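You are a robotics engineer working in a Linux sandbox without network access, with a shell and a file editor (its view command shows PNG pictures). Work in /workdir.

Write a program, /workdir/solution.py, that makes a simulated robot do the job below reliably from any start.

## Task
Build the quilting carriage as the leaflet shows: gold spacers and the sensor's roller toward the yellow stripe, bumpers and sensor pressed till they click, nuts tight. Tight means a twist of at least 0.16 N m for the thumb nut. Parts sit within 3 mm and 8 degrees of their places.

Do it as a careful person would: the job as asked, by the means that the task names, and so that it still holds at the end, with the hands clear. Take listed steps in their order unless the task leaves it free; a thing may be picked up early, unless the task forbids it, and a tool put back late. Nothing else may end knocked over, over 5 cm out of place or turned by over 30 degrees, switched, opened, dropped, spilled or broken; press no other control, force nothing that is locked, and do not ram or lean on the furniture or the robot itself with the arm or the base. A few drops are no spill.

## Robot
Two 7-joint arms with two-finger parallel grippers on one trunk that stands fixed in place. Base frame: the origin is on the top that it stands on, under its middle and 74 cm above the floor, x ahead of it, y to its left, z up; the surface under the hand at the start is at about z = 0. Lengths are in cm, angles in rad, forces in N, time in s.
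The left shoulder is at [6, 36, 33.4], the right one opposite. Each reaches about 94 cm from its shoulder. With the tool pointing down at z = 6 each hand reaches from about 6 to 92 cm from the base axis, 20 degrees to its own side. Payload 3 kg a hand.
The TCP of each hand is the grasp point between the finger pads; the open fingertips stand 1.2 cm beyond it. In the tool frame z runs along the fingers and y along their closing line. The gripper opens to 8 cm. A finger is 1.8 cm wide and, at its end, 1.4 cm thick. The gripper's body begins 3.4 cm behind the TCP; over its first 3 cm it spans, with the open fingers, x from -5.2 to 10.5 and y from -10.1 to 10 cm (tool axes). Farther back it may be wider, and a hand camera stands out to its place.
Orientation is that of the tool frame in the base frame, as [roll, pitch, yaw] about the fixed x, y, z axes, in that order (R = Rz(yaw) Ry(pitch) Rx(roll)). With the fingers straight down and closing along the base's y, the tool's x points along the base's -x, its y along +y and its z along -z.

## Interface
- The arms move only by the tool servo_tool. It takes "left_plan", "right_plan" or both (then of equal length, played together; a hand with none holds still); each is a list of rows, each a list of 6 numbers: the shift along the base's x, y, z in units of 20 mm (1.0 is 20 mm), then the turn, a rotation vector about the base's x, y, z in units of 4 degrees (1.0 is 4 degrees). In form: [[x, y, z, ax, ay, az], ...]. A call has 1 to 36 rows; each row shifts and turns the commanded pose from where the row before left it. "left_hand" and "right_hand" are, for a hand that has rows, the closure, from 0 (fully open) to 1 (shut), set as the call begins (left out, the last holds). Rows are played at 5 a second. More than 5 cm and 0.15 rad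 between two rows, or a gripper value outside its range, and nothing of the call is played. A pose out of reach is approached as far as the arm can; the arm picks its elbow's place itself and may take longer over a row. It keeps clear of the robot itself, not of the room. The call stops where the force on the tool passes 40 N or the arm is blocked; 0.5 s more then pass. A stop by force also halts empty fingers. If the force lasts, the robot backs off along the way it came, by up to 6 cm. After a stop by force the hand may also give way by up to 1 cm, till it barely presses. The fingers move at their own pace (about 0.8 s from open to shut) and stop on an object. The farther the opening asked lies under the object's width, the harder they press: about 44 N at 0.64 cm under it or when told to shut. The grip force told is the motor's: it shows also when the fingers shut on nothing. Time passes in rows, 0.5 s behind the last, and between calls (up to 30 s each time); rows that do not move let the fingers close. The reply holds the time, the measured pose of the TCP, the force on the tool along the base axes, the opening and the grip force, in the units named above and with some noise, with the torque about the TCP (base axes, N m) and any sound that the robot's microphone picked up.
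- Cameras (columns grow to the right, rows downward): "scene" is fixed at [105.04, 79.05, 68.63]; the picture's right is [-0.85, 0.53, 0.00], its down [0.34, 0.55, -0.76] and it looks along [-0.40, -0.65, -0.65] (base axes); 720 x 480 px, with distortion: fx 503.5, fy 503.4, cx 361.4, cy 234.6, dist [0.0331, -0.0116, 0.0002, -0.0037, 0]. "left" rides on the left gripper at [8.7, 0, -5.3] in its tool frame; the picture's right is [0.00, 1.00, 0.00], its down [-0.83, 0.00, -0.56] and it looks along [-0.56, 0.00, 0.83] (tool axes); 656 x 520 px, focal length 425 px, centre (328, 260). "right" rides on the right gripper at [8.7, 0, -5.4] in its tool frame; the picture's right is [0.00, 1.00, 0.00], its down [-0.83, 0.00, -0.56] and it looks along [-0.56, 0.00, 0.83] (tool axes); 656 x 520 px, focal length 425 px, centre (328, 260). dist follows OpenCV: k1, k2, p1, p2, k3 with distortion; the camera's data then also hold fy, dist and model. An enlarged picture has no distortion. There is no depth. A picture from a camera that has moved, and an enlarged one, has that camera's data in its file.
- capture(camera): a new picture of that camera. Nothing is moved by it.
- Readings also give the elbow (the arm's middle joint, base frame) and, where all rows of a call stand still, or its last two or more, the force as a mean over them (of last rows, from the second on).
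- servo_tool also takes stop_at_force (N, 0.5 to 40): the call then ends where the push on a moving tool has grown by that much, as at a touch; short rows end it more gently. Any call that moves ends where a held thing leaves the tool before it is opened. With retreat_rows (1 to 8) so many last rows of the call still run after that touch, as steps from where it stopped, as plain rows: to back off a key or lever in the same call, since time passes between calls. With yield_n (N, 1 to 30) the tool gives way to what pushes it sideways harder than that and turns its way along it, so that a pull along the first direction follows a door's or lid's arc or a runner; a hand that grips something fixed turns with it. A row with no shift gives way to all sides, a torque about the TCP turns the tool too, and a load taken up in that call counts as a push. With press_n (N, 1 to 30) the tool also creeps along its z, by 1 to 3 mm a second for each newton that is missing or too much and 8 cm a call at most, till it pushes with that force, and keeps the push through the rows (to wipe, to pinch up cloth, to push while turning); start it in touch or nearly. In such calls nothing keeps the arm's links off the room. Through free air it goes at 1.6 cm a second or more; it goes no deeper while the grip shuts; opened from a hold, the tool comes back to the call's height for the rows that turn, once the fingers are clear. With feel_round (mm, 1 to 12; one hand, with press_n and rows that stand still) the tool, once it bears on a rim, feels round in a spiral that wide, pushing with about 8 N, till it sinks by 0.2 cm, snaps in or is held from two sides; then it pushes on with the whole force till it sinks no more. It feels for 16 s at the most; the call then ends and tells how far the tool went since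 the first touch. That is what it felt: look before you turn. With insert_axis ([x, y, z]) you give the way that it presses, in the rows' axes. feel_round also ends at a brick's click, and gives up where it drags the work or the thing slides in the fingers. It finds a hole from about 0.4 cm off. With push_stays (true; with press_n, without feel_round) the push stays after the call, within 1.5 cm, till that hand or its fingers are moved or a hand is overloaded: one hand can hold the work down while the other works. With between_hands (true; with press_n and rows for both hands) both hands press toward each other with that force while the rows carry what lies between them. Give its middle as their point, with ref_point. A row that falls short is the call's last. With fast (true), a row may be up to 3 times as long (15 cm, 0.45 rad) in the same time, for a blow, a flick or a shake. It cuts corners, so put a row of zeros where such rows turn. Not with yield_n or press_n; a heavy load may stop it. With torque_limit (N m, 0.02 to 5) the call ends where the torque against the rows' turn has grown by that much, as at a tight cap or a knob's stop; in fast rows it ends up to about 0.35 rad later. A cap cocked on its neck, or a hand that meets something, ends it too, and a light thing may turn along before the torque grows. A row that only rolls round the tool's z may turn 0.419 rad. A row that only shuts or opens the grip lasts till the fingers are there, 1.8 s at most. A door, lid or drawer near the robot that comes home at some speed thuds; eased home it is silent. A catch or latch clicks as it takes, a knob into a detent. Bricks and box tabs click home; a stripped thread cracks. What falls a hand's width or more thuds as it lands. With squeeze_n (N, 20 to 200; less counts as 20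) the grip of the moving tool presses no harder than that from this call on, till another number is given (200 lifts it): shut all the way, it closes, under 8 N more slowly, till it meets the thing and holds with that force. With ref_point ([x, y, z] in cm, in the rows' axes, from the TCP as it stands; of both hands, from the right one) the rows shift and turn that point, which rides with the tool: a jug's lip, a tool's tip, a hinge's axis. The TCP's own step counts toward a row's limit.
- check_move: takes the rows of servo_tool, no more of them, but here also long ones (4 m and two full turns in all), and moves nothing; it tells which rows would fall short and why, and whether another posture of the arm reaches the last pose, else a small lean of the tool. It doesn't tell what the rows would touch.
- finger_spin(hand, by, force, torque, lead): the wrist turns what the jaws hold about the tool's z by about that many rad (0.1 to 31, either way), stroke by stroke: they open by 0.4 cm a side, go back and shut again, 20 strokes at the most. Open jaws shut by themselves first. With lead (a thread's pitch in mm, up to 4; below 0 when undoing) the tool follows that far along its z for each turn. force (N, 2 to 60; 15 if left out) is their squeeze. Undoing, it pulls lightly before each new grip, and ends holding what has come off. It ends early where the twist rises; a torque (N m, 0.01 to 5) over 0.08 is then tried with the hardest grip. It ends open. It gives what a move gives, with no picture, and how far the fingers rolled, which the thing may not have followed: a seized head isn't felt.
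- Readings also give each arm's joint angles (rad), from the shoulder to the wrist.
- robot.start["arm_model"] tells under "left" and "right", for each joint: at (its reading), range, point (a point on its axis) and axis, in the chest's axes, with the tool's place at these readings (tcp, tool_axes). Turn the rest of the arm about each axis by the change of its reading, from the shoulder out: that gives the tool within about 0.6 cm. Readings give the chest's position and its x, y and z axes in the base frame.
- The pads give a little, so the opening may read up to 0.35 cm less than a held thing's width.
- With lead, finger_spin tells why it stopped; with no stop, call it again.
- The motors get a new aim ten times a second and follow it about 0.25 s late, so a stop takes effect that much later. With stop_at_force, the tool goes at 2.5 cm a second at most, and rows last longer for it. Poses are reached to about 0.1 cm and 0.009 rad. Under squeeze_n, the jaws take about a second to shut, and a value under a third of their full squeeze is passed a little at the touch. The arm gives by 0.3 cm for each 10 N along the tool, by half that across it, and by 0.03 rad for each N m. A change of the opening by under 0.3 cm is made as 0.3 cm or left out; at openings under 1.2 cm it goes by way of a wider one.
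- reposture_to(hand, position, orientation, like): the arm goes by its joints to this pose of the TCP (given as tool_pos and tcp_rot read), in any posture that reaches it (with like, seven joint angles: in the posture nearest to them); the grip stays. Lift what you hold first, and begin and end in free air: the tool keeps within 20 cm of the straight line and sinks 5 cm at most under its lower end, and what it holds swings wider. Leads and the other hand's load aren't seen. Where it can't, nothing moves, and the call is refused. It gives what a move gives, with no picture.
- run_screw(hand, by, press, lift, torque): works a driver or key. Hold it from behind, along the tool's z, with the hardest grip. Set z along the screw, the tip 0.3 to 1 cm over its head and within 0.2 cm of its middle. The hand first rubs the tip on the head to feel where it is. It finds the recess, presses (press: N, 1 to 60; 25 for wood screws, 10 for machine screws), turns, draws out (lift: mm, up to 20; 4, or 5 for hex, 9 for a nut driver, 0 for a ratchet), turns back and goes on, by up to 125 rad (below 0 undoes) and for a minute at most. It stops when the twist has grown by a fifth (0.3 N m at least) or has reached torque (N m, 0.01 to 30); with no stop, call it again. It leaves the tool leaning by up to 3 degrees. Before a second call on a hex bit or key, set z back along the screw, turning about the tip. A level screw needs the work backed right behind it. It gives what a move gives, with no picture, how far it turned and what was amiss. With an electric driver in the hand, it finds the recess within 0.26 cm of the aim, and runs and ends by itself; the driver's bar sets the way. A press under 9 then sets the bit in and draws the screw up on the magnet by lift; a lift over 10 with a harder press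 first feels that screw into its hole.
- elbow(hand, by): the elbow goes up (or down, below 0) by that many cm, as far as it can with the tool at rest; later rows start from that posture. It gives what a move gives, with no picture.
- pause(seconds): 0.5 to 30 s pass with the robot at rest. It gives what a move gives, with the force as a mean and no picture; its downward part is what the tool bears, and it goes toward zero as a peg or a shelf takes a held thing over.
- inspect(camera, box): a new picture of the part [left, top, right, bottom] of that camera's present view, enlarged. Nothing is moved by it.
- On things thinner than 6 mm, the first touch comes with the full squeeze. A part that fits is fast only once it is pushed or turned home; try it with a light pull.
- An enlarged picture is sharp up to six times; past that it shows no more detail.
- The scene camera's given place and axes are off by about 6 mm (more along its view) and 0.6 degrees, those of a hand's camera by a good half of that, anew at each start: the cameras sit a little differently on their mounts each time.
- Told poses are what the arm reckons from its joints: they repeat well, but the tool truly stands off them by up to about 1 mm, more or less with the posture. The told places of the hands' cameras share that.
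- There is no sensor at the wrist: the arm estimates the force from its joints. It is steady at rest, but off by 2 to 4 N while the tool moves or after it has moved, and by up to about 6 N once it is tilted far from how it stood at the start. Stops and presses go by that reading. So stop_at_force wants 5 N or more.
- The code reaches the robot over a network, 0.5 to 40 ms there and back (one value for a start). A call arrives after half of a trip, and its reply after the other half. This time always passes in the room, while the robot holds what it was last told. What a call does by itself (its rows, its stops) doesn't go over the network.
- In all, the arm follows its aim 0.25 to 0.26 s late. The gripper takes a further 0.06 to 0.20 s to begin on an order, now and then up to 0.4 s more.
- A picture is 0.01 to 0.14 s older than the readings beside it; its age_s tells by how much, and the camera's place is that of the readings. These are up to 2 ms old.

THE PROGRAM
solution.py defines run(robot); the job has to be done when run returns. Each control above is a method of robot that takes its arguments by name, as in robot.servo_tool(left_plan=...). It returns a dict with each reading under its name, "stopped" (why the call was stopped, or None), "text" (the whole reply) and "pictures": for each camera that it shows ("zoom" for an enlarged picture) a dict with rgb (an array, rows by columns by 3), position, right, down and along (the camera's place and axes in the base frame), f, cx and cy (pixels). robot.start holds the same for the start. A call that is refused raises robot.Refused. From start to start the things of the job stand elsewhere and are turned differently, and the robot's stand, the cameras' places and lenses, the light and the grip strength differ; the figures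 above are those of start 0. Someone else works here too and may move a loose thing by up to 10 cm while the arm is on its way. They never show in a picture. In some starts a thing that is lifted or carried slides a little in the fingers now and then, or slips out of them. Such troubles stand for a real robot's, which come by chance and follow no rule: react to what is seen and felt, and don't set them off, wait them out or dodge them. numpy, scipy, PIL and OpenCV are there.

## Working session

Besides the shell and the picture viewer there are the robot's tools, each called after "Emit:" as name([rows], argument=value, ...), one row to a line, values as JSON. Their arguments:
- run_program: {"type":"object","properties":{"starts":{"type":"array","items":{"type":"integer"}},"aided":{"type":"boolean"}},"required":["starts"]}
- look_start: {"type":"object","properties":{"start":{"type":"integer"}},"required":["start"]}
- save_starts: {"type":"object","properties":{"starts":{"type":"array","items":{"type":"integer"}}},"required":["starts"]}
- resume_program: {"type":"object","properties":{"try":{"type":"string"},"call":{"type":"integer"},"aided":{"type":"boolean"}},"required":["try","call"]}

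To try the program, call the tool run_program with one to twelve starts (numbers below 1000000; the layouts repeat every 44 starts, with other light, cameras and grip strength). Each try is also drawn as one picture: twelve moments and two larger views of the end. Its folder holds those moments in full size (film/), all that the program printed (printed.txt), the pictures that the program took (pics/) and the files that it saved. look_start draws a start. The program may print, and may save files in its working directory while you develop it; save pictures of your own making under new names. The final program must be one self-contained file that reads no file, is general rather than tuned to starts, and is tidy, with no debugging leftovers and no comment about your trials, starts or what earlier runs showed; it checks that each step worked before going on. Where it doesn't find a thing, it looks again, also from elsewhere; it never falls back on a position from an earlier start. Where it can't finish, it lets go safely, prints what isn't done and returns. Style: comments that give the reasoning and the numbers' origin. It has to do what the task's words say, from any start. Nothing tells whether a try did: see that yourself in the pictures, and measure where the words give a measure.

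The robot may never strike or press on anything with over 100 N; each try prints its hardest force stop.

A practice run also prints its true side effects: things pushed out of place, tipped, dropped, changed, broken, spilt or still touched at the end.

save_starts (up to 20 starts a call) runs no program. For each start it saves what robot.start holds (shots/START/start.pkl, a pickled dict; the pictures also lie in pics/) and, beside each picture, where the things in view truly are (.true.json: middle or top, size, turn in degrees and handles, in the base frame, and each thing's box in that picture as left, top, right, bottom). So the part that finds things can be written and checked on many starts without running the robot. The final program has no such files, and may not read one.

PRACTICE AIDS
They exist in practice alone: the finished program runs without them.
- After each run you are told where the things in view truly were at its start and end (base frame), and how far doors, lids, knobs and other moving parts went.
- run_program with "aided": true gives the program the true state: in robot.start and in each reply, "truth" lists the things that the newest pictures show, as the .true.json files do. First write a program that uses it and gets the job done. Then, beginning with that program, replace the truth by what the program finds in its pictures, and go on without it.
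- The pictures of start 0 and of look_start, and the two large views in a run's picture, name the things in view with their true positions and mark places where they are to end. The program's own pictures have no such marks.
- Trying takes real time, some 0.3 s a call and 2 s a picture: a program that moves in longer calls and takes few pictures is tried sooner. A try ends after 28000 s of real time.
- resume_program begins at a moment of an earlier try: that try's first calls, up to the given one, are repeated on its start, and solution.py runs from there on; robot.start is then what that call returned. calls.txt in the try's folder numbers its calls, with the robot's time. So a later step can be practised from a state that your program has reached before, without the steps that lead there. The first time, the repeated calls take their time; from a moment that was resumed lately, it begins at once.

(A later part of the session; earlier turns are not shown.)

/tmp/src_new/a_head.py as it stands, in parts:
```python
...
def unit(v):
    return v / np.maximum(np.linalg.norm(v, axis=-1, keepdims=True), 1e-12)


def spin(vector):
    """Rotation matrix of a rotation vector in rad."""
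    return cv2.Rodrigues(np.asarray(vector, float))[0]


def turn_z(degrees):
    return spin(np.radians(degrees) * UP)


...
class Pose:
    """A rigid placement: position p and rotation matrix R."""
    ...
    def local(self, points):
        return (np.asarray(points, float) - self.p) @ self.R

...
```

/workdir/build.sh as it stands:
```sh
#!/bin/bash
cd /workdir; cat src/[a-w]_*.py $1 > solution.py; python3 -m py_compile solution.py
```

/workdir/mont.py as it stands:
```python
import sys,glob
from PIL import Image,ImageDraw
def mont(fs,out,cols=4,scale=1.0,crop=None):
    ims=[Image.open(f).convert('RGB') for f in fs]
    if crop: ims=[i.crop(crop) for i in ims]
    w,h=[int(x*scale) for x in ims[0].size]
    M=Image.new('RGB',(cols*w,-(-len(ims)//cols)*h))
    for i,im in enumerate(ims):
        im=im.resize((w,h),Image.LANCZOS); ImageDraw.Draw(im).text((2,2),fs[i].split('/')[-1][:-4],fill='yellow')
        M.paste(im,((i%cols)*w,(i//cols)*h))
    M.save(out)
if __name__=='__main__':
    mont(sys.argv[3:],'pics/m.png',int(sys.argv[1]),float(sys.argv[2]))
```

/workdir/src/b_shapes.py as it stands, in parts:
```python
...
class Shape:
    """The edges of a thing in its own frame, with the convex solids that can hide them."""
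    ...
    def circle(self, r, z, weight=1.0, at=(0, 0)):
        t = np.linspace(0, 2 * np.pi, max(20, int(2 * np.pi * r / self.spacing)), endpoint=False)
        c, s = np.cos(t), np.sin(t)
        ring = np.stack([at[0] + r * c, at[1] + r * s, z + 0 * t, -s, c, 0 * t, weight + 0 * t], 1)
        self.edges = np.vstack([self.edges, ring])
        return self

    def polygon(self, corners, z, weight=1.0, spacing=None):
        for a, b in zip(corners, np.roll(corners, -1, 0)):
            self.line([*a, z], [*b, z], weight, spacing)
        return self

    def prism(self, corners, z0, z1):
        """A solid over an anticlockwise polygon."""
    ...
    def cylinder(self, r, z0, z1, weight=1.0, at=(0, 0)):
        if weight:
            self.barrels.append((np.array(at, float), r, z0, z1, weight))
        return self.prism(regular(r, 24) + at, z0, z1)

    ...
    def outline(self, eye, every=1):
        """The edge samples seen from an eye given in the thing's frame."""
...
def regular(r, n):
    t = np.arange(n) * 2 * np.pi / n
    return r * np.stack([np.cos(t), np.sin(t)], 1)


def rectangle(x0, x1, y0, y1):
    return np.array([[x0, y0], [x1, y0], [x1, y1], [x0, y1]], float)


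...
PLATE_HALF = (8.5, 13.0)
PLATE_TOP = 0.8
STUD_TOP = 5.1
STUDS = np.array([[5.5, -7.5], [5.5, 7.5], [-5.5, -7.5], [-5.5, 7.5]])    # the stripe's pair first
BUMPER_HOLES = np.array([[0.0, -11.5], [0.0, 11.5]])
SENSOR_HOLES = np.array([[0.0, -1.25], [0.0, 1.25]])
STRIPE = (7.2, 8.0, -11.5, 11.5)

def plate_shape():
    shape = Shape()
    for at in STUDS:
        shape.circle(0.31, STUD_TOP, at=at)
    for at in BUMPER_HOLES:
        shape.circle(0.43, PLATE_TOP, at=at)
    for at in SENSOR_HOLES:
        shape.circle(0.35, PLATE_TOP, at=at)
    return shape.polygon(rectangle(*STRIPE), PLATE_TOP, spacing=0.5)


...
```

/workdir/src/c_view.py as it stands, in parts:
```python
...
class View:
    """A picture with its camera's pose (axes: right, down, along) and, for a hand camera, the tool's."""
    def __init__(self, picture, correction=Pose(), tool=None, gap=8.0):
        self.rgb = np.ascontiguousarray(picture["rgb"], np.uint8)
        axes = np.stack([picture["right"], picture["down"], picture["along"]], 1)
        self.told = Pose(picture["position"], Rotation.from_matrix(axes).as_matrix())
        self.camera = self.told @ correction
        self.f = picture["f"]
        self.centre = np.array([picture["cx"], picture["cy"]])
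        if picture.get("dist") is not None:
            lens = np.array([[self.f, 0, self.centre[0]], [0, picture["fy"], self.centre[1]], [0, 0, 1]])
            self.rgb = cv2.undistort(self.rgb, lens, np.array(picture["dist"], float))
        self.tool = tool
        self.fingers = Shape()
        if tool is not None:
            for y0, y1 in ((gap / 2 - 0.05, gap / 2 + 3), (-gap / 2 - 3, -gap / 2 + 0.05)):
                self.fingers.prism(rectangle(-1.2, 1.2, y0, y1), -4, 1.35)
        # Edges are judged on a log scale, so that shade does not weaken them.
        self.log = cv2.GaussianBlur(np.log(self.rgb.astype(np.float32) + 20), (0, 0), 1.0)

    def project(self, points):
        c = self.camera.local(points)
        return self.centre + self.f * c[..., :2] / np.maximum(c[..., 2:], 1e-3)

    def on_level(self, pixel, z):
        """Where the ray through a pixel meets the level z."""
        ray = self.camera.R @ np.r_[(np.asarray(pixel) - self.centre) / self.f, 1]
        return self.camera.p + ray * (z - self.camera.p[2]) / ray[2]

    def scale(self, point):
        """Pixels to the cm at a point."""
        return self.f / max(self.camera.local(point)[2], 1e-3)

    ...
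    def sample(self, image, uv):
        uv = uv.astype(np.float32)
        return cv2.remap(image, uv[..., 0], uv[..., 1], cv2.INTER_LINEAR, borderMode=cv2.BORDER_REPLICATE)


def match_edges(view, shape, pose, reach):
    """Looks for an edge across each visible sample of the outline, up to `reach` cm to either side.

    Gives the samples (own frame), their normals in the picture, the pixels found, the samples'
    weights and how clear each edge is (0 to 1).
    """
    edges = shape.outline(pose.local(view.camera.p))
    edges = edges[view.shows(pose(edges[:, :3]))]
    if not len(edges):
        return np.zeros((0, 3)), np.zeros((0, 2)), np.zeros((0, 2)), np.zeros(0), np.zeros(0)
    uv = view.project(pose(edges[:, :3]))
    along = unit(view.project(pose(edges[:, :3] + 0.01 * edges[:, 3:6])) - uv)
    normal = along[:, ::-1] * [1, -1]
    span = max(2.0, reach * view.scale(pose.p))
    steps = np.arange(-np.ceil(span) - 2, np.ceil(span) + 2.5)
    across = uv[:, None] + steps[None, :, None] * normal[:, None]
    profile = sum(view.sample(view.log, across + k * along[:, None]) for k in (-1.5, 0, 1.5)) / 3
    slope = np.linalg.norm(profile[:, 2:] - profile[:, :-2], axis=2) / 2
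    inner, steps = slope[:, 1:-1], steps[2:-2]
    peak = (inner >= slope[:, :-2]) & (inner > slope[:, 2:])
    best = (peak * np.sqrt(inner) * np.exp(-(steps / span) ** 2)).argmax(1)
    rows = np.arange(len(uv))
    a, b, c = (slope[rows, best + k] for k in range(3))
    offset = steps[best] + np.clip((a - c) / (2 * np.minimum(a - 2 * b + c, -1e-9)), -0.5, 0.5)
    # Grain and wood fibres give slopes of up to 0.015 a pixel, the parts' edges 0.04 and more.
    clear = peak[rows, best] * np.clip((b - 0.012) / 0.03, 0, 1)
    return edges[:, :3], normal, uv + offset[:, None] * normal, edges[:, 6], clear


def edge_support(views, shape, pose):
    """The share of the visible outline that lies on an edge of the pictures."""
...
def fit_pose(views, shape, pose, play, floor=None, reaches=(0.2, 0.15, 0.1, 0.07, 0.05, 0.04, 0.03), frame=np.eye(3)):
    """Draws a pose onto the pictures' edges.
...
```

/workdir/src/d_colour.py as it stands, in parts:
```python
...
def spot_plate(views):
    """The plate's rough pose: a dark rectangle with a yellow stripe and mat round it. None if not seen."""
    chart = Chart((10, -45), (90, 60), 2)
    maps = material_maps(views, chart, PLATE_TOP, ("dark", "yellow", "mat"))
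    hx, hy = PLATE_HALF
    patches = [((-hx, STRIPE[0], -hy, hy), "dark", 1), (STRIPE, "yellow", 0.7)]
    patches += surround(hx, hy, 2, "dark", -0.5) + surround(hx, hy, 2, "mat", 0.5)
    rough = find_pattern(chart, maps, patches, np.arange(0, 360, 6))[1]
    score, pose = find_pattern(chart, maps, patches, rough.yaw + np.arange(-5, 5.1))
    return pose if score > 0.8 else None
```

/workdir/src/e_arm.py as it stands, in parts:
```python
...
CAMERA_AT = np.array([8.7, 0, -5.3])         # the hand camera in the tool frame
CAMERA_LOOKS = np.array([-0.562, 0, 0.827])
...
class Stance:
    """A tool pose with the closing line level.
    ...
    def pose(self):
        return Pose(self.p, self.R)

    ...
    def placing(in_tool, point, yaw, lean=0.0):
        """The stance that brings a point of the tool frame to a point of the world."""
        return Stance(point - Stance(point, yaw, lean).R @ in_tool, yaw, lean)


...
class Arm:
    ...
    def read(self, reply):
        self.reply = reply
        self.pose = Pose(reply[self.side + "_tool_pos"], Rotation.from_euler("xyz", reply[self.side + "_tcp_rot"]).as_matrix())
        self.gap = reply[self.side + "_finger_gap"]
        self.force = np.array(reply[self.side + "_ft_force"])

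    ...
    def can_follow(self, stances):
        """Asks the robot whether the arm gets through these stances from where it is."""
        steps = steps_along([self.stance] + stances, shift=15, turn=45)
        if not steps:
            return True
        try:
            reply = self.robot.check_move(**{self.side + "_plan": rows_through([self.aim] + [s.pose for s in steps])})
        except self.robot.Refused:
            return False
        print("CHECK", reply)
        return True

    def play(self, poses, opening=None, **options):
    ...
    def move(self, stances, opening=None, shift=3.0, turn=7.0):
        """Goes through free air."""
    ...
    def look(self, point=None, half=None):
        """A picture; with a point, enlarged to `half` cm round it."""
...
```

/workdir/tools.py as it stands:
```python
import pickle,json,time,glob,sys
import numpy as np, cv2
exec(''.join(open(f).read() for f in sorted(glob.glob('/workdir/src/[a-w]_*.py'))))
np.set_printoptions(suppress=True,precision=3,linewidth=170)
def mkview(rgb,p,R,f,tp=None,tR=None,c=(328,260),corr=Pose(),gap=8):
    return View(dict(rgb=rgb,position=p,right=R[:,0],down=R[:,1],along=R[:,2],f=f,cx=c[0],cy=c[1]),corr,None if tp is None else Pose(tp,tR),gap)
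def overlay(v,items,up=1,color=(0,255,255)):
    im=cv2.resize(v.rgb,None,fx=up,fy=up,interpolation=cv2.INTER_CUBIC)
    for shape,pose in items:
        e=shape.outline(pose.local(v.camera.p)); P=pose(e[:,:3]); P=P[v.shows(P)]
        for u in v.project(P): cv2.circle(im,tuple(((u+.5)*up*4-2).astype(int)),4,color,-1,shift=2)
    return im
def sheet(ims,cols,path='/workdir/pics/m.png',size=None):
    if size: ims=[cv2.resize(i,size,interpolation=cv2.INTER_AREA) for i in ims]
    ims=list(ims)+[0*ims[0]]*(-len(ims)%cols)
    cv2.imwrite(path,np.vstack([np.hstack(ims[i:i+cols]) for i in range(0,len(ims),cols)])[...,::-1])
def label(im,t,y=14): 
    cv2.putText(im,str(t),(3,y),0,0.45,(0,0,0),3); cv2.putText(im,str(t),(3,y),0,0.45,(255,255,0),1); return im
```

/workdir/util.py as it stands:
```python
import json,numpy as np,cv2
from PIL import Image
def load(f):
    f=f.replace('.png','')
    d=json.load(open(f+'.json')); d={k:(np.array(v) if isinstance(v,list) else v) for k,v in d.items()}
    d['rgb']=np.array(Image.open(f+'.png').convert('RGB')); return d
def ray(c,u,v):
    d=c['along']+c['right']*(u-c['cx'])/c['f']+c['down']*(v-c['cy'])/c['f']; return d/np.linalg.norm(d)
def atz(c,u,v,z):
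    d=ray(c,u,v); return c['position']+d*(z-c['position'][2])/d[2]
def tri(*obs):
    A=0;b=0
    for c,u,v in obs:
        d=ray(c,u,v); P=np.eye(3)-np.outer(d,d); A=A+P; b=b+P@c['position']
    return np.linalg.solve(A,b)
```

View /workdir/pics/m.png

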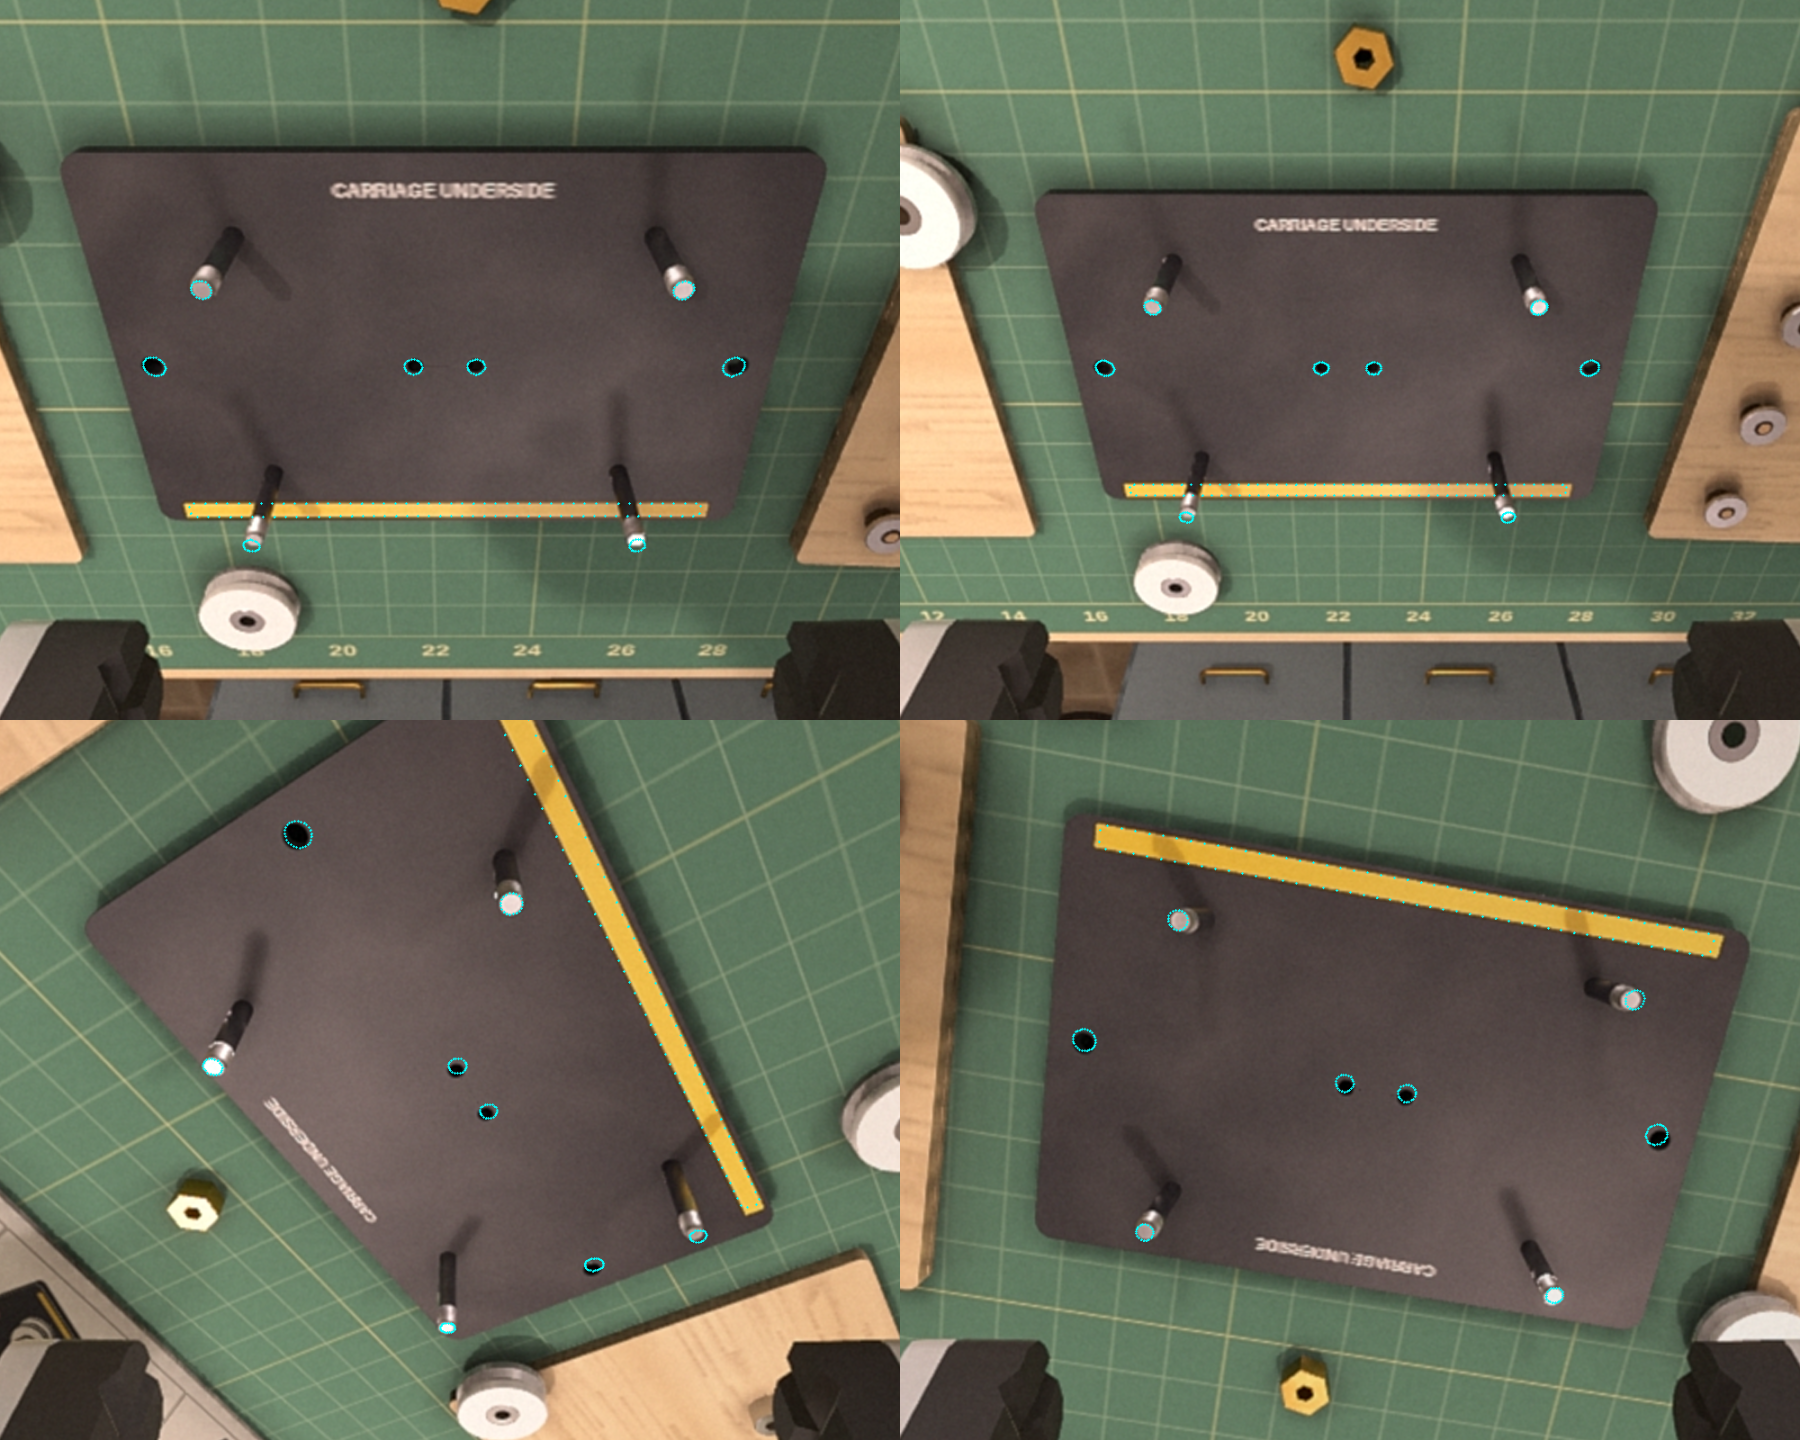

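```bash
cd /workdir; cat > t1.py <<'EOF'
from tools import *
names='sx sy sz sr by br hy hr x0 x1 sl top hx hyy'.split()
d0=np.array([5.5,7.5,5.1,.31,11.5,.43,1.25,.35,7.2,8.0,11.5,.8,8.5,13])
def mk(d):
    sx,sy,sz,sr,by,br,hy,hr,x0,x1,sl,top,hx,hyy=d
    s=Shape(spacing=10)
    for a in (-1,1):
        for b in (-1,1): s.circle(sr,sz,at=(a*sx,b*sy))
        s.circle(br,top,at=(0,a*by)); s.circle(hr,top,at=(0,a*hy))
    def line(a,b,n): 
        a,b=np.array(a,float),np.array(b,float); P=a+(np.arange(n)[:,None]+.5)/n*(b-a); s.edges=np.vstack([s.edges,np.c_[P,np.tile(unit(b-a),(n,1)),np.ones(n)]])
    for x in (x0,x1): line([x,-11,top],[x,11,top],30)
    for y in (-sl,sl): line([7.4,y,top],[7.8,y,top],6)
    for x in (-hx,hx): line([x,-11,top],[x,11,top],20)
    for y in (-hyy,hyy): line([-7,y,top],[7,y,top],20)
    return s
sets=[]
for st in (0,7):
  D=pickle.load(open(f'runs/009_start{st}/calib.pkl','rb'))
  for sd in ('left','right'): sets.append([mkview(*r[3:]) for r in D if r[0]==sd])
def P6(x): return Pose(x[:3],spin(x[3:]))
x=np.r_[d0,np.tile([0,0,0,0,0,0,56,14,0,0,0,0],4)].astype(float)
for it,reach in enumerate([.8,.6,.5,.4,.3,.2,.15,.1,.1,.1]):
    sh=mk(x[:14]); M=[]
    for k,vs in enumerate(sets):
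        q=x[14+12*k:26+12*k]
        for v in vs:
            v.camera=v.told@P6(q[:6])
            pts,n,f,w,c=match_edges(v,sh,P6(q[6:]),reach)
            idx=[np.argmin(np.abs(sh.edges[:,:3]-p).sum(1)) for p in pts]
            M.append((k,v,idx,n,f,np.sqrt(c)))
    def res(x,split=False):
        E=mk(x[:14]).edges[:,:3]; out=[]
        for k,v,idx,n,f,c in M:
            q=x[14+12*k:26+12*k]; v.camera=v.told@P6(q[:6])
            out.append(((f-v.project(P6(q[6:])(E[idx])))*n).sum(1)*c)
        if split: return out
        return np.concatenate(out+[(x[:14]-d0)*(30 if it<2 else .3)]+[x[14+12*k:17+12*k]*.5 for k in range(4)])
    x=least_squares(res,x,loss='cauchy',f_scale=max(.5,reach*4),max_nfev=5,x_scale='jac').x
print(dict(zip(names,x[:14].round(3))))
print(x[14:].reshape(4,12))
print([round(float(np.median(np.abs(r))),2) for r in res(x,True)])
sh=mk(x[:14])
for k,vs in enumerate(sets[:2]):
    q=x[14+12*k:26+12*k]
    for v in vs:
        v.camera=v.told@P6(q[:6]); P=fit_pose([v],sh,P6(q[6:]),(1,1,1,.01,.01,1),reaches=(.15,.1,.1,.1)); print(k,P.p-q[6:9],round(P.yaw,2))
EOF
python3 t1.py
```

```text
{'sx': np.float64(5.496), 'sy': np.float64(7.502), 'sz': np.float64(4.994), 'sr': np.float64(0.304), 'by': np.float64(11.598), 'br': np.float64(0.385), 'hy': np.float64(1.199), 'hr': np.float64(0.272), 'x0': np.float64(7.364), 'x1': np.float64(8.241), 'sl': np.float64(11.841), 'top': np.float64(0.906), 'hx': np.float64(8.487), 'hyy': np.float64(12.986)}
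[[-0.182 -0.013  0.576 -0.001  0.002  0.001 55.989 13.959  0.085 -0.001 -0.002  0.   ]
 [ 0.247 -0.051  0.399 -0.001  0.001 -0.002 55.931 14.094  0.18   0.002  0.001 -0.002]
 [-0.33  -0.052 -0.066 -0.001 -0.    -0.    55.99  13.953 -0.003  0.001 -0.002  0.   ]
 [-0.242 -0.339  0.042  0.004  0.004  0.001 56.046 13.992  0.164 -0.    -0.003 -0.001]]
[0.12, 0.16, 0.2, 0.23, 0.19, 0.26, 0.16, 0.15, 0.18, 0.22, 0.16, 0.15, 0.18, 0.44, 0.17, 0.59, 0.21, 0.4, 0.63, 0.22, 0.44, 0.63, 0.19, 0.17, 0.12, 0.18, 0.27, 0.27, 0.19, 0.24, 0.21, 0.22, 0.14, 0.25, 0.23, 0.24, 0.23, 0.15, 0.24, 0.23, 0.21, 0.23, 0.14, 0.21, 0.24, 0.19, 0.2, 0.19]
0 [ 0.007  0.003 -0.001] 0.02
0 [ 0.002  0.017 -0.013] 0.05
0 [-0.018  0.004  0.009] 0.01
0 [0.016 0.001 0.012] 0.02
0 [ 0.01   0.005 -0.017] 0.03
0 [-0.013  0.014  0.023] 0.03
0 [0.015 0.008 0.026] 0.01
0 [-0.006 -0.017 -0.009] 0.03
0 [-0.007 -0.021  0.033] 0.02
0 [-0.     0.007 -0.022] 0.09
0 [ 0.021 -0.012 -0.026] 0.05
0 [-0.022 -0.011  0.011] 0.03
1 [ 0.007 -0.014 -0.014] -0.16
1 [ 0.03  -0.009  0.008] -0.16
1 [ 0.027  0.021 -0.025] -0.13
1 [ 0.039 -0.003  0.053] -0.15
1 [ 0.017 -0.013  0.054] -0.11
1 [-0.004 -0.031  0.028] -0.13
1 [ 0.054 -0.029  0.02 ] -0.13
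1 [-0.02   0.013 -0.02 ] -0.08
1 [-0.02   0.001 -0.044] -0.15
1 [-0.006  0.041 -0.064] -0.16
1 [-0.001  0.015 -0.008] -0.15
1 [ 0.018  0.004 -0.014] -0.15
```

```bash
cd /workdir; python3 - <<'EOF'
import re
p='src/b_shapes.py'; s=open(p).read()
s=s.replace("PLATE_TOP = 0.8","PLATE_TOP = 1.0").replace("[[0.0, -11.5], [0.0, 11.5]]","[[0.0, -11.6], [0.0, 11.6]]").replace("[[0.0, -1.25], [0.0, 1.25]]","[[0.0, -1.2], [0.0, 1.2]]").replace("(7.2, 8.0, -11.5, 11.5)","(7.38, 8.22, -11.8, 11.8)")
s=s.replace("""    return shape.polygon(rectangle(*STRIPE), PLATE_TOP, spacing=0.5)
""","""    hx, hy = PLATE_HALF
    for sign in (-1, 1):
        shape.line([sign * hx, 1.5 - hy, PLATE_TOP], [sign * hx, hy - 1.5, PLATE_TOP], 0.5, spacing=0.7)
        shape.line([1.5 - hx, sign * hy, PLATE_TOP], [hx - 1.5, sign * hy, PLATE_TOP], 0.5, spacing=0.5)
    return shape.polygon(rectangle(*STRIPE), PLATE_TOP, spacing=0.5)
""")
open(p,'w').write(s)
p='src/c_view.py'; s=open(p).read()
s=s.replace("""        # Edges are judged on a log scale, so that shade does not weaken them.
        self.log = cv2.GaussianBlur(np.log(self.rgb.astype(np.float32) + 20), (0, 0), 1.0)
""","""        self.smooth = cv2.GaussianBlur(self.rgb.astype(np.float32), (0, 0), 1.0)
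""")
s=s.replace("""view.sample(view.log, across""","view.sample(view.smooth, across")
s=s.replace("""    inner, steps = slope""","""    slope /= profile.mean((1, 2))[:, None] + 20    # relative to the brightness, so that shade does not weaken an edge
    inner, steps = slope""")
open(p,'w').write(s)
p='src/e_arm.py'; s=open(p).read()
s=s.replace("""        print("CHECK", reply)
        return True
""","""        return "would fall short" not in reply["text"]
""")
open(p,'w').write(s)
EOF
cat > src/x_probe.py <<'EOF'
import time,pickle
def run(robot):
    arms={s:Arm(robot,s) for s in ('left','right')}
    L,R=arms['left'],arms['right']
    out=[]
    def shot(a,P,yaw,lean,d,half):
        s=Stance.placing(CAMERA_AT+d*CAMERA_LOOKS,np.array(P),yaw,lean)
        try: a.move([s])
        except Trouble as e: print(e)
        v=a.look(np.array(P),half); out.append((v.rgb,v.told.p,v.told.R,v.f,a.pose.p,a.pose.R,v.centre))
    for yaw in (0,-50,-100,90): shot(L,[69.8,42.1,1.3],yaw,0,17,2.2)
    shot(L,[50.9,47.3,2.2],90,-35,20,3.5)
    shot(L,[53.2,34.5,2.0],0,-38,20,2.0)
    shot(L,[58.8,40.3,2.0],0,-38,20,2.0)
    L.move([Stance([62,60,4],0)],opening=2.0)
    v=L.look(L.pose.p,2.5); out.append((v.rgb,v.told.p,v.told.R,v.f,L.pose.p,L.pose.R,v.centre))
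    shot(R,[51,-21,1.6],0,-38,20,3.2)
    pickle.dump(out,open('probe.pkl','wb'))
EOF
./build.sh src/x_probe.py
```

```text
(no output)
```

Emit:
run_program(starts=[25])

```text
start 25: the program ran to its end; ended at 31 s after 18 calls; force stops 0; side effects: none; picture: runs/010_start25/film.png
truly, at the start (base frame, cm): carriage plate middle [55.9, 15.0, 2.5], turned 90.0 degrees; hexagonal spacer middle [50.1, -11.7, 1.4], turned -132.0 degrees; steel washer middle [64.4, 34.5, 2.2], turned 90.0 degrees; grooved wheel middle [53.2, -20.4, 1.6], turned 95.0 degrees; hexagonal spacer middle [32.8, -13.3, 0.6], turned -112.0 degrees; grooved wheel middle [56.7, -33.9, 0.8], turned 11.0 degrees; steel washer middle [58.8, 34.5, 2.2], turned 90.0 degrees; round spacer middle [70.4, -19.3, 1.0], turned -66.0 degrees; steel washer middle [53.2, 34.5, 2.2], turned 90.0 degrees; grooved wheel middle [63.4, -24.6, 1.3], turned 15.0 degrees; round spacer middle [47.3, -19.6, 1.4], turned 161.0 degrees; grooved wheel middle [70.8, 13.1, 0.8], turned -5.0 degrees; steel washer middle [47.6, 34.5, 2.2], turned 90.0 degrees; thumb nut middle [69.8, 42.1, 1.3], turned -90.0 degrees; stitch sensor middle [50.9, 47.3, 2.2], turned 90.0 degrees; thumb nut middle [58.8, 40.3, 2.0], turned 90.0 degrees
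truly, at the end (base frame, cm): carriage plate middle [55.9, 15.0, 2.5], turned 90.0 degrees; hexagonal spacer middle [50.1, -11.7, 1.4], turned -132.0 degrees; steel washer middle [64.4, 34.5, 2.2], turned 90.0 degrees; grooved wheel middle [53.2, -20.4, 1.6], turned 95.0 degrees; hexagonal spacer middle [32.8, -13.3, 0.6], turned -112.0 degrees; grooved wheel middle [56.7, -33.9, 0.8], turned 11.0 degrees; steel washer middle [58.8, 34.5, 2.2], turned 90.0 degrees; round spacer middle [70.4, -19.3, 1.0], turned -66.0 degrees; steel washer middle [53.2, 34.5, 2.2], turned 90.0 degrees; grooved wheel middle [63.4, -24.6, 1.3], turned 15.0 degrees; round spacer middle [47.3, -19.6, 1.4], turned 161.0 degrees; grooved wheel middle [70.8, 13.1, 0.8], turned -5.0 degrees; steel washer middle [47.6, 34.5, 2.2], turned 90.0 degrees; thumb nut middle [69.8, 42.1, 1.3], turned -90.0 degrees; stitch sensor middle [50.9, 47.3, 2.2], turned 90.0 degrees; thumb nut middle [58.8, 40.3, 2.0], turned 90.0 degrees
```

```bash
cd /workdir; python3 mont.py 3 0.9 runs/010_start25/pics/*zoom.png
```

```text
(no output)
```

View /workdir/pics/m.png

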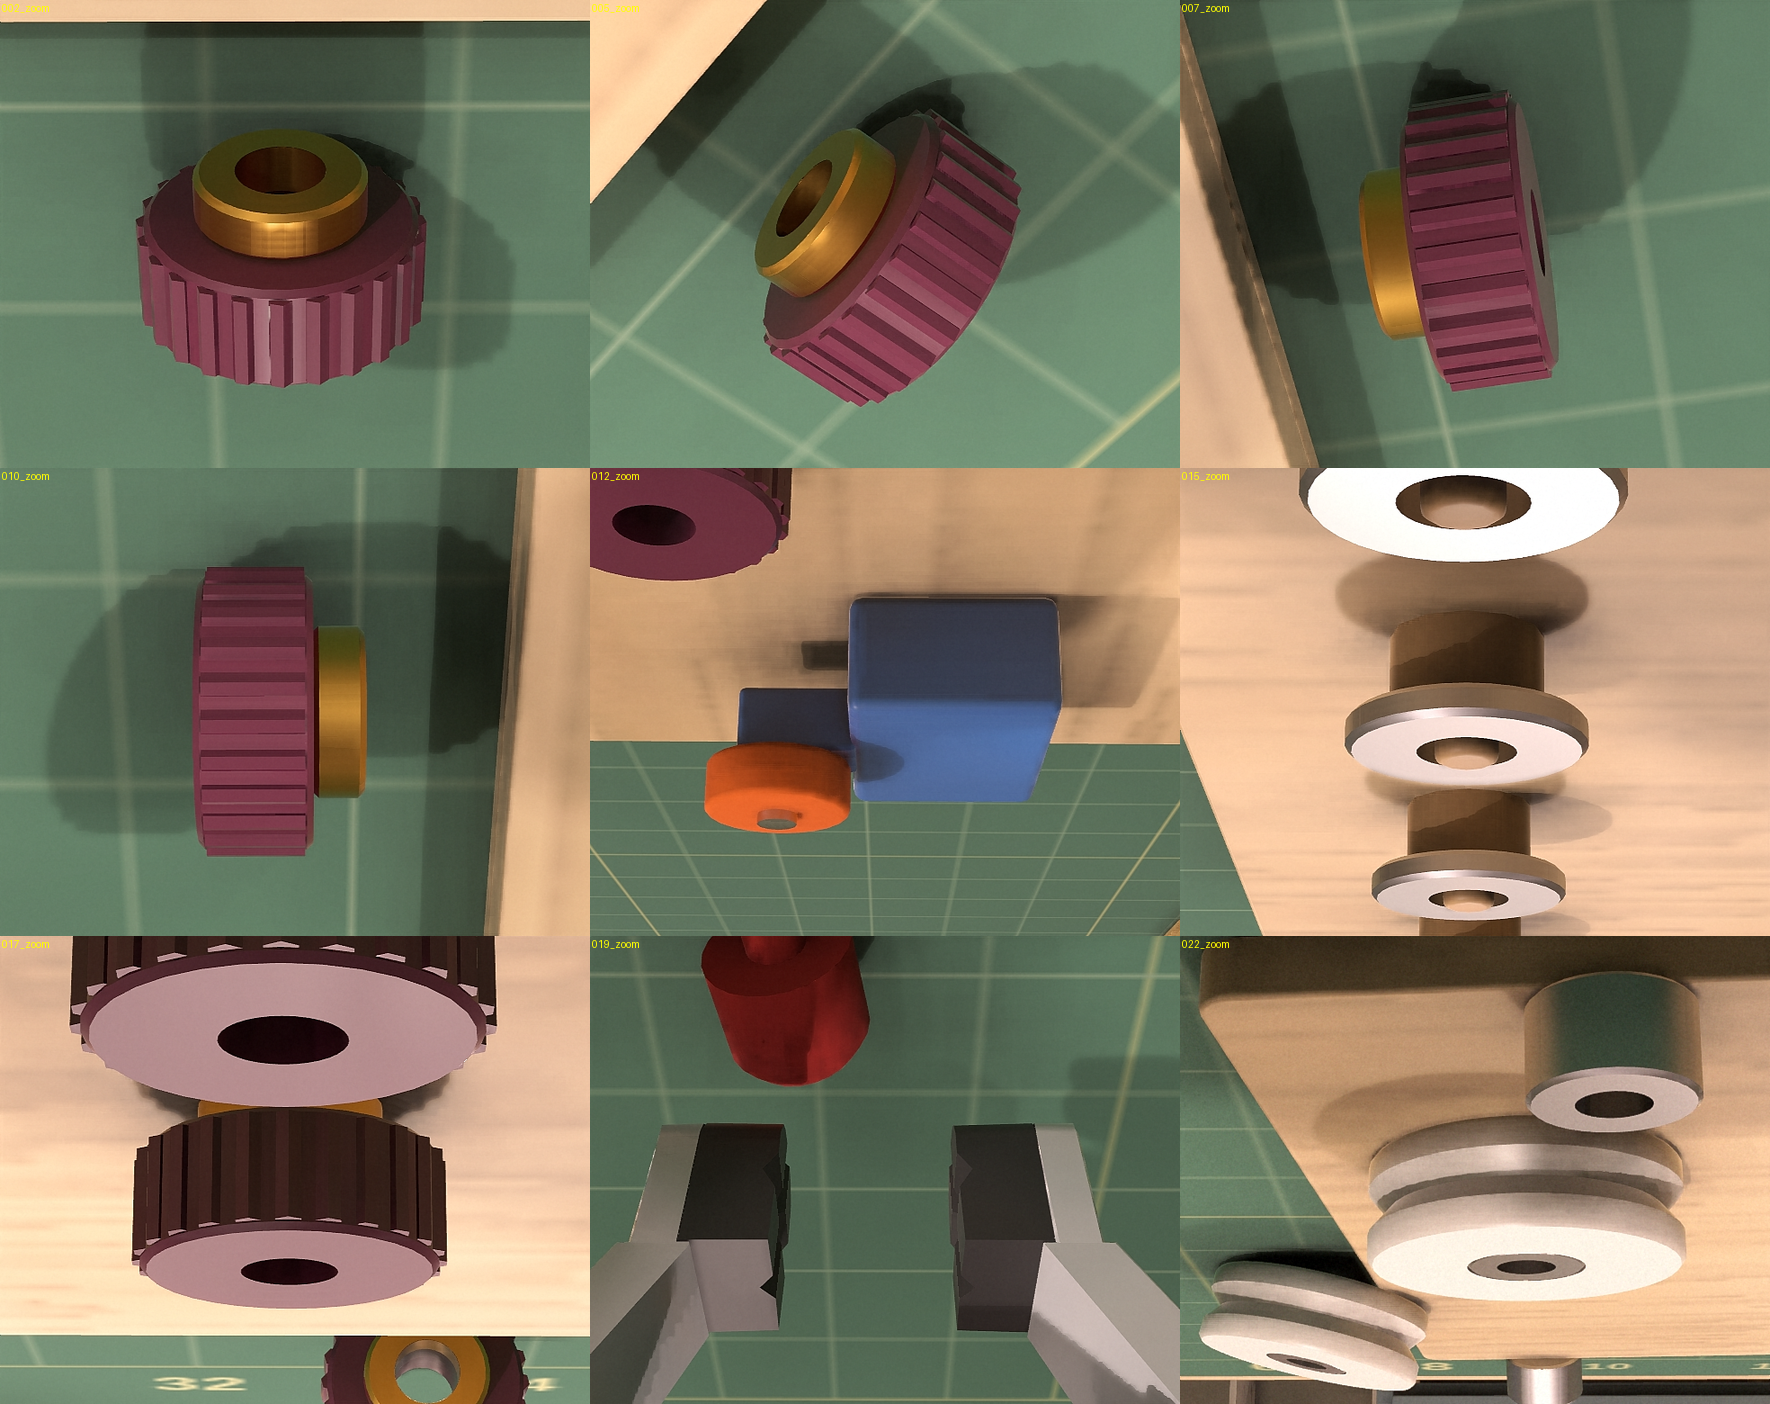

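```bash
cd /workdir; cat > t2.py <<'EOF'
from tools import *
import util
CL=Pose([-0.182,-0.013,0.576],spin([-0.001,0.002,0.001])); CR=Pose([0.247,-0.051,0.399],spin([-0.001,0.001,-0.002]))
def V(n,c): return View(util.load(f'runs/007_start0/pics/{n}_zoom'),c)
def T(vs,uvs):
    A=0;b=0
    for v,uv in zip(vs,uvs):
        d=unit(v.camera.R@np.r_[(np.array(uv)/.7-v.centre)/v.f,1]); P=np.eye(3)-np.outer(d,d); A=A+P; b=b+P@v.camera.p
    return np.linalg.solve(A,b)
vs=[V(n,CL) for n in ('003','007','010')]
print('axle',T(vs,[(237,293),(619-459,237),(1126-918,172)]))
def fitdims(mk,d0,vs,pose,free=(0,1,5),reaches=(.3,.2,.15,.1,.07,.05,.04,.04)):
    d=np.array(d0,float); q=np.zeros(6); n=len(d); free=list(free)
    def PP(x):
        q=np.zeros(6); q[free]=x[n:]; return Pose(pose.p+q[:3],spin(q[3:])@pose.R)
    x=np.r_[d,np.zeros(len(free))]
    for reach in reaches:
        for _ in range(2):
            rows=[];miss=[]
            sh=mk(x[:n])
            for v in vs:
                pts,nn,f,w,c=match_edges(v,sh,PP(x),reach)
                r0=((f-v.project(PP(x)(pts)))*nn).sum(1); wt=np.sqrt(c*w)/(1+(r0/(.4*reach*v.scale(pose.p)))**2)
                J=[]
                for k in range(len(x)):
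                    y=x.copy(); y[k]+=1e-3
                    E=mk(y[:n]); e=E.outline(PP(y).local(v.camera.p))[:,:3]
                    e=e[np.argmin(((pts[:,None]-e[None])**2).sum(2),1)]
                    dd=e-pts; dd[np.abs(dd).max(1)>3e-3]=0
                    J.append(((v.project(PP(y)(pts+dd))-v.project(PP(x)(pts)))*nn).sum(1)/1e-3)
                rows.append(np.array(J).T*wt[:,None]); miss.append(r0*wt)
            rows.append(np.eye(len(x))*20); miss.append(np.zeros(len(x)))
            x=x+np.linalg.lstsq(np.vstack(rows),np.concatenate(miss),rcond=None)[0]
    print(x[:n],PP(x).p,round(PP(x).yaw,1),edge_support(vs,mk(x[:n]),PP(x)))
    return mk(x[:n]),PP(x)
def sensor(d):
    hx,hy,h,rx,rr,r0,r1,ax=d
    s=Shape(0.1001)
    c=rectangle(-hx,hx,-hy,hy); s.polygon(c,h,spacing=.2013).polygon(c,0,spacing=.2013).prism(c,0,h)
    for p in c: s.line([*p,0],[*p,h],spacing=.2013)
    s.circle(rr,r0,at=(rx,0)).circle(rr,r1,at=(rx,0)).cylinder(rr,r0,r1,at=(rx,0)).circle(.3,ax,at=(rx,0))
    s.prism(rectangle(hx,3.1,-.55,.55),.8,r0)
    return s
sh,P=fitdims(sensor,[1.5,2.2,1.8,2.6,1.05,1.8,2.5,2.7],vs,Pose([50.2,47.2,1.2+.1],turn_z(-3)))
ims=[overlay(v,[(sh,P)]) for v in vs]
def bumper(d):
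    r,h,c,cr,sr,sl,tl,tr=d
    return Shape(.1001).circle(r,0).circle(r,h-c).circle(cr,h).cylinder(r,0,h-c).cylinder(cr,0,h,0).cylinder(sr,-sl,0).circle(tr,-tl).circle(sr,0,.3)
vs=[V('014',CL),V('017',CL)]
p=vs[0].on_level(((1709-1377)/.7,233/.7),1.1)
sh,P=fitdims(bumper,[1,1.9,.3,.8,.4,.45,.67,.25],vs,Pose(p,turn_z(0)@spin([0,np.pi/2,0])),free=(0,1,2,5))
ims+=[overlay(v,[(sh,P)]) for v in vs]
def hexa(d):
    R,r=d; s=Shape(.1001); c=regular(R,6); s.polygon(c,.6).polygon(c,-.6).prism(c,-.6,.6).polygon(regular(r,6),.6)
    for p in c: s.line([*p,-.6],[*p,.6])
    return s
vs=[V('055',CR)]
sh,P=fitdims(hexa,[1.15,.5],vs,Pose([63,-22.1,1.4+.17],turn_z(141-90+30*0)+0*np.eye(3)))
sh2,P2=fitdims(hexa,[1.15,.5],vs,Pose([63,-22.1,1.4+.17],turn_z(141)))
ims+=[overlay(v,[(sh,P)]) for v in vs]
sheet(ims,3,size=(590,468))
for n,c,p,rs in [('024',CL,[58.6,33.9,2.3],[.45,1.05]),('027',CL,[58.9,39.7,2.8],[.43,1.26]),('052',CR,[51,-21,2.4+.08],[.45,.85,.9,2.33]),('061',CR,[59.8,-12.5,2+.08],[.45,.95]),('030',CL,[61.5,21.5,5.1],[.3]),('033',CL,[56,12.8,1],[.34]),('020',CL,[64.8,46.5,1.2],[.47])]:
    def ring(d):
        s=Shape(.0501)
        for r in d: s.circle(r,0)
        return s
    print(n,end=' '); fitdims(ring,rs,[V(n,c)],Pose(p),free=(0,1),reaches=(.2,.1,.05,.03,.02))
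EOF
python3 t2.py
```

```text
axle [52.829 47.04   4.011]
[1.447 2.142 1.642 2.589 1.09  1.823 2.5   2.711] [50.241 47.19   1.3  ] -2.7 0.7224879985772966
[0.998 1.812 0.206 0.791 0.398 0.45  0.701 0.269] [60.13  58.619  0.993] -4.4 0.8317946870129705
[1.09 0.5 ] [ 62.917 -21.997   1.57 ] 50.4 0.765120581484862
[1.075 0.5  ] [ 62.927 -22.053   1.57 ] 142.9 0.3430361144277646
024 [0.45  1.041] [58.629 33.938  2.3  ] 0.0 0.9995043292318401
027 [0.431 1.278] [58.88 39.78  2.8 ] 0.0 0.9719245329976576
052 [0.441 0.841 0.842 2.318] [ 51.05 -20.93   2.48] 0.0 0.9789302194817767
061 [0.442 0.94 ] [ 59.797 -12.389   2.08 ] 0.0 0.9994993758085559
030 [0.303] [61.489 21.463  5.1  ] 0.0 0.9994998611003338
033 [0.342] [55.99 12.78  1.  ] 0.0 0.9876696084220582
020 [0.472] [64.796 46.505  1.2  ] 0.0 0.9955764109818913
```

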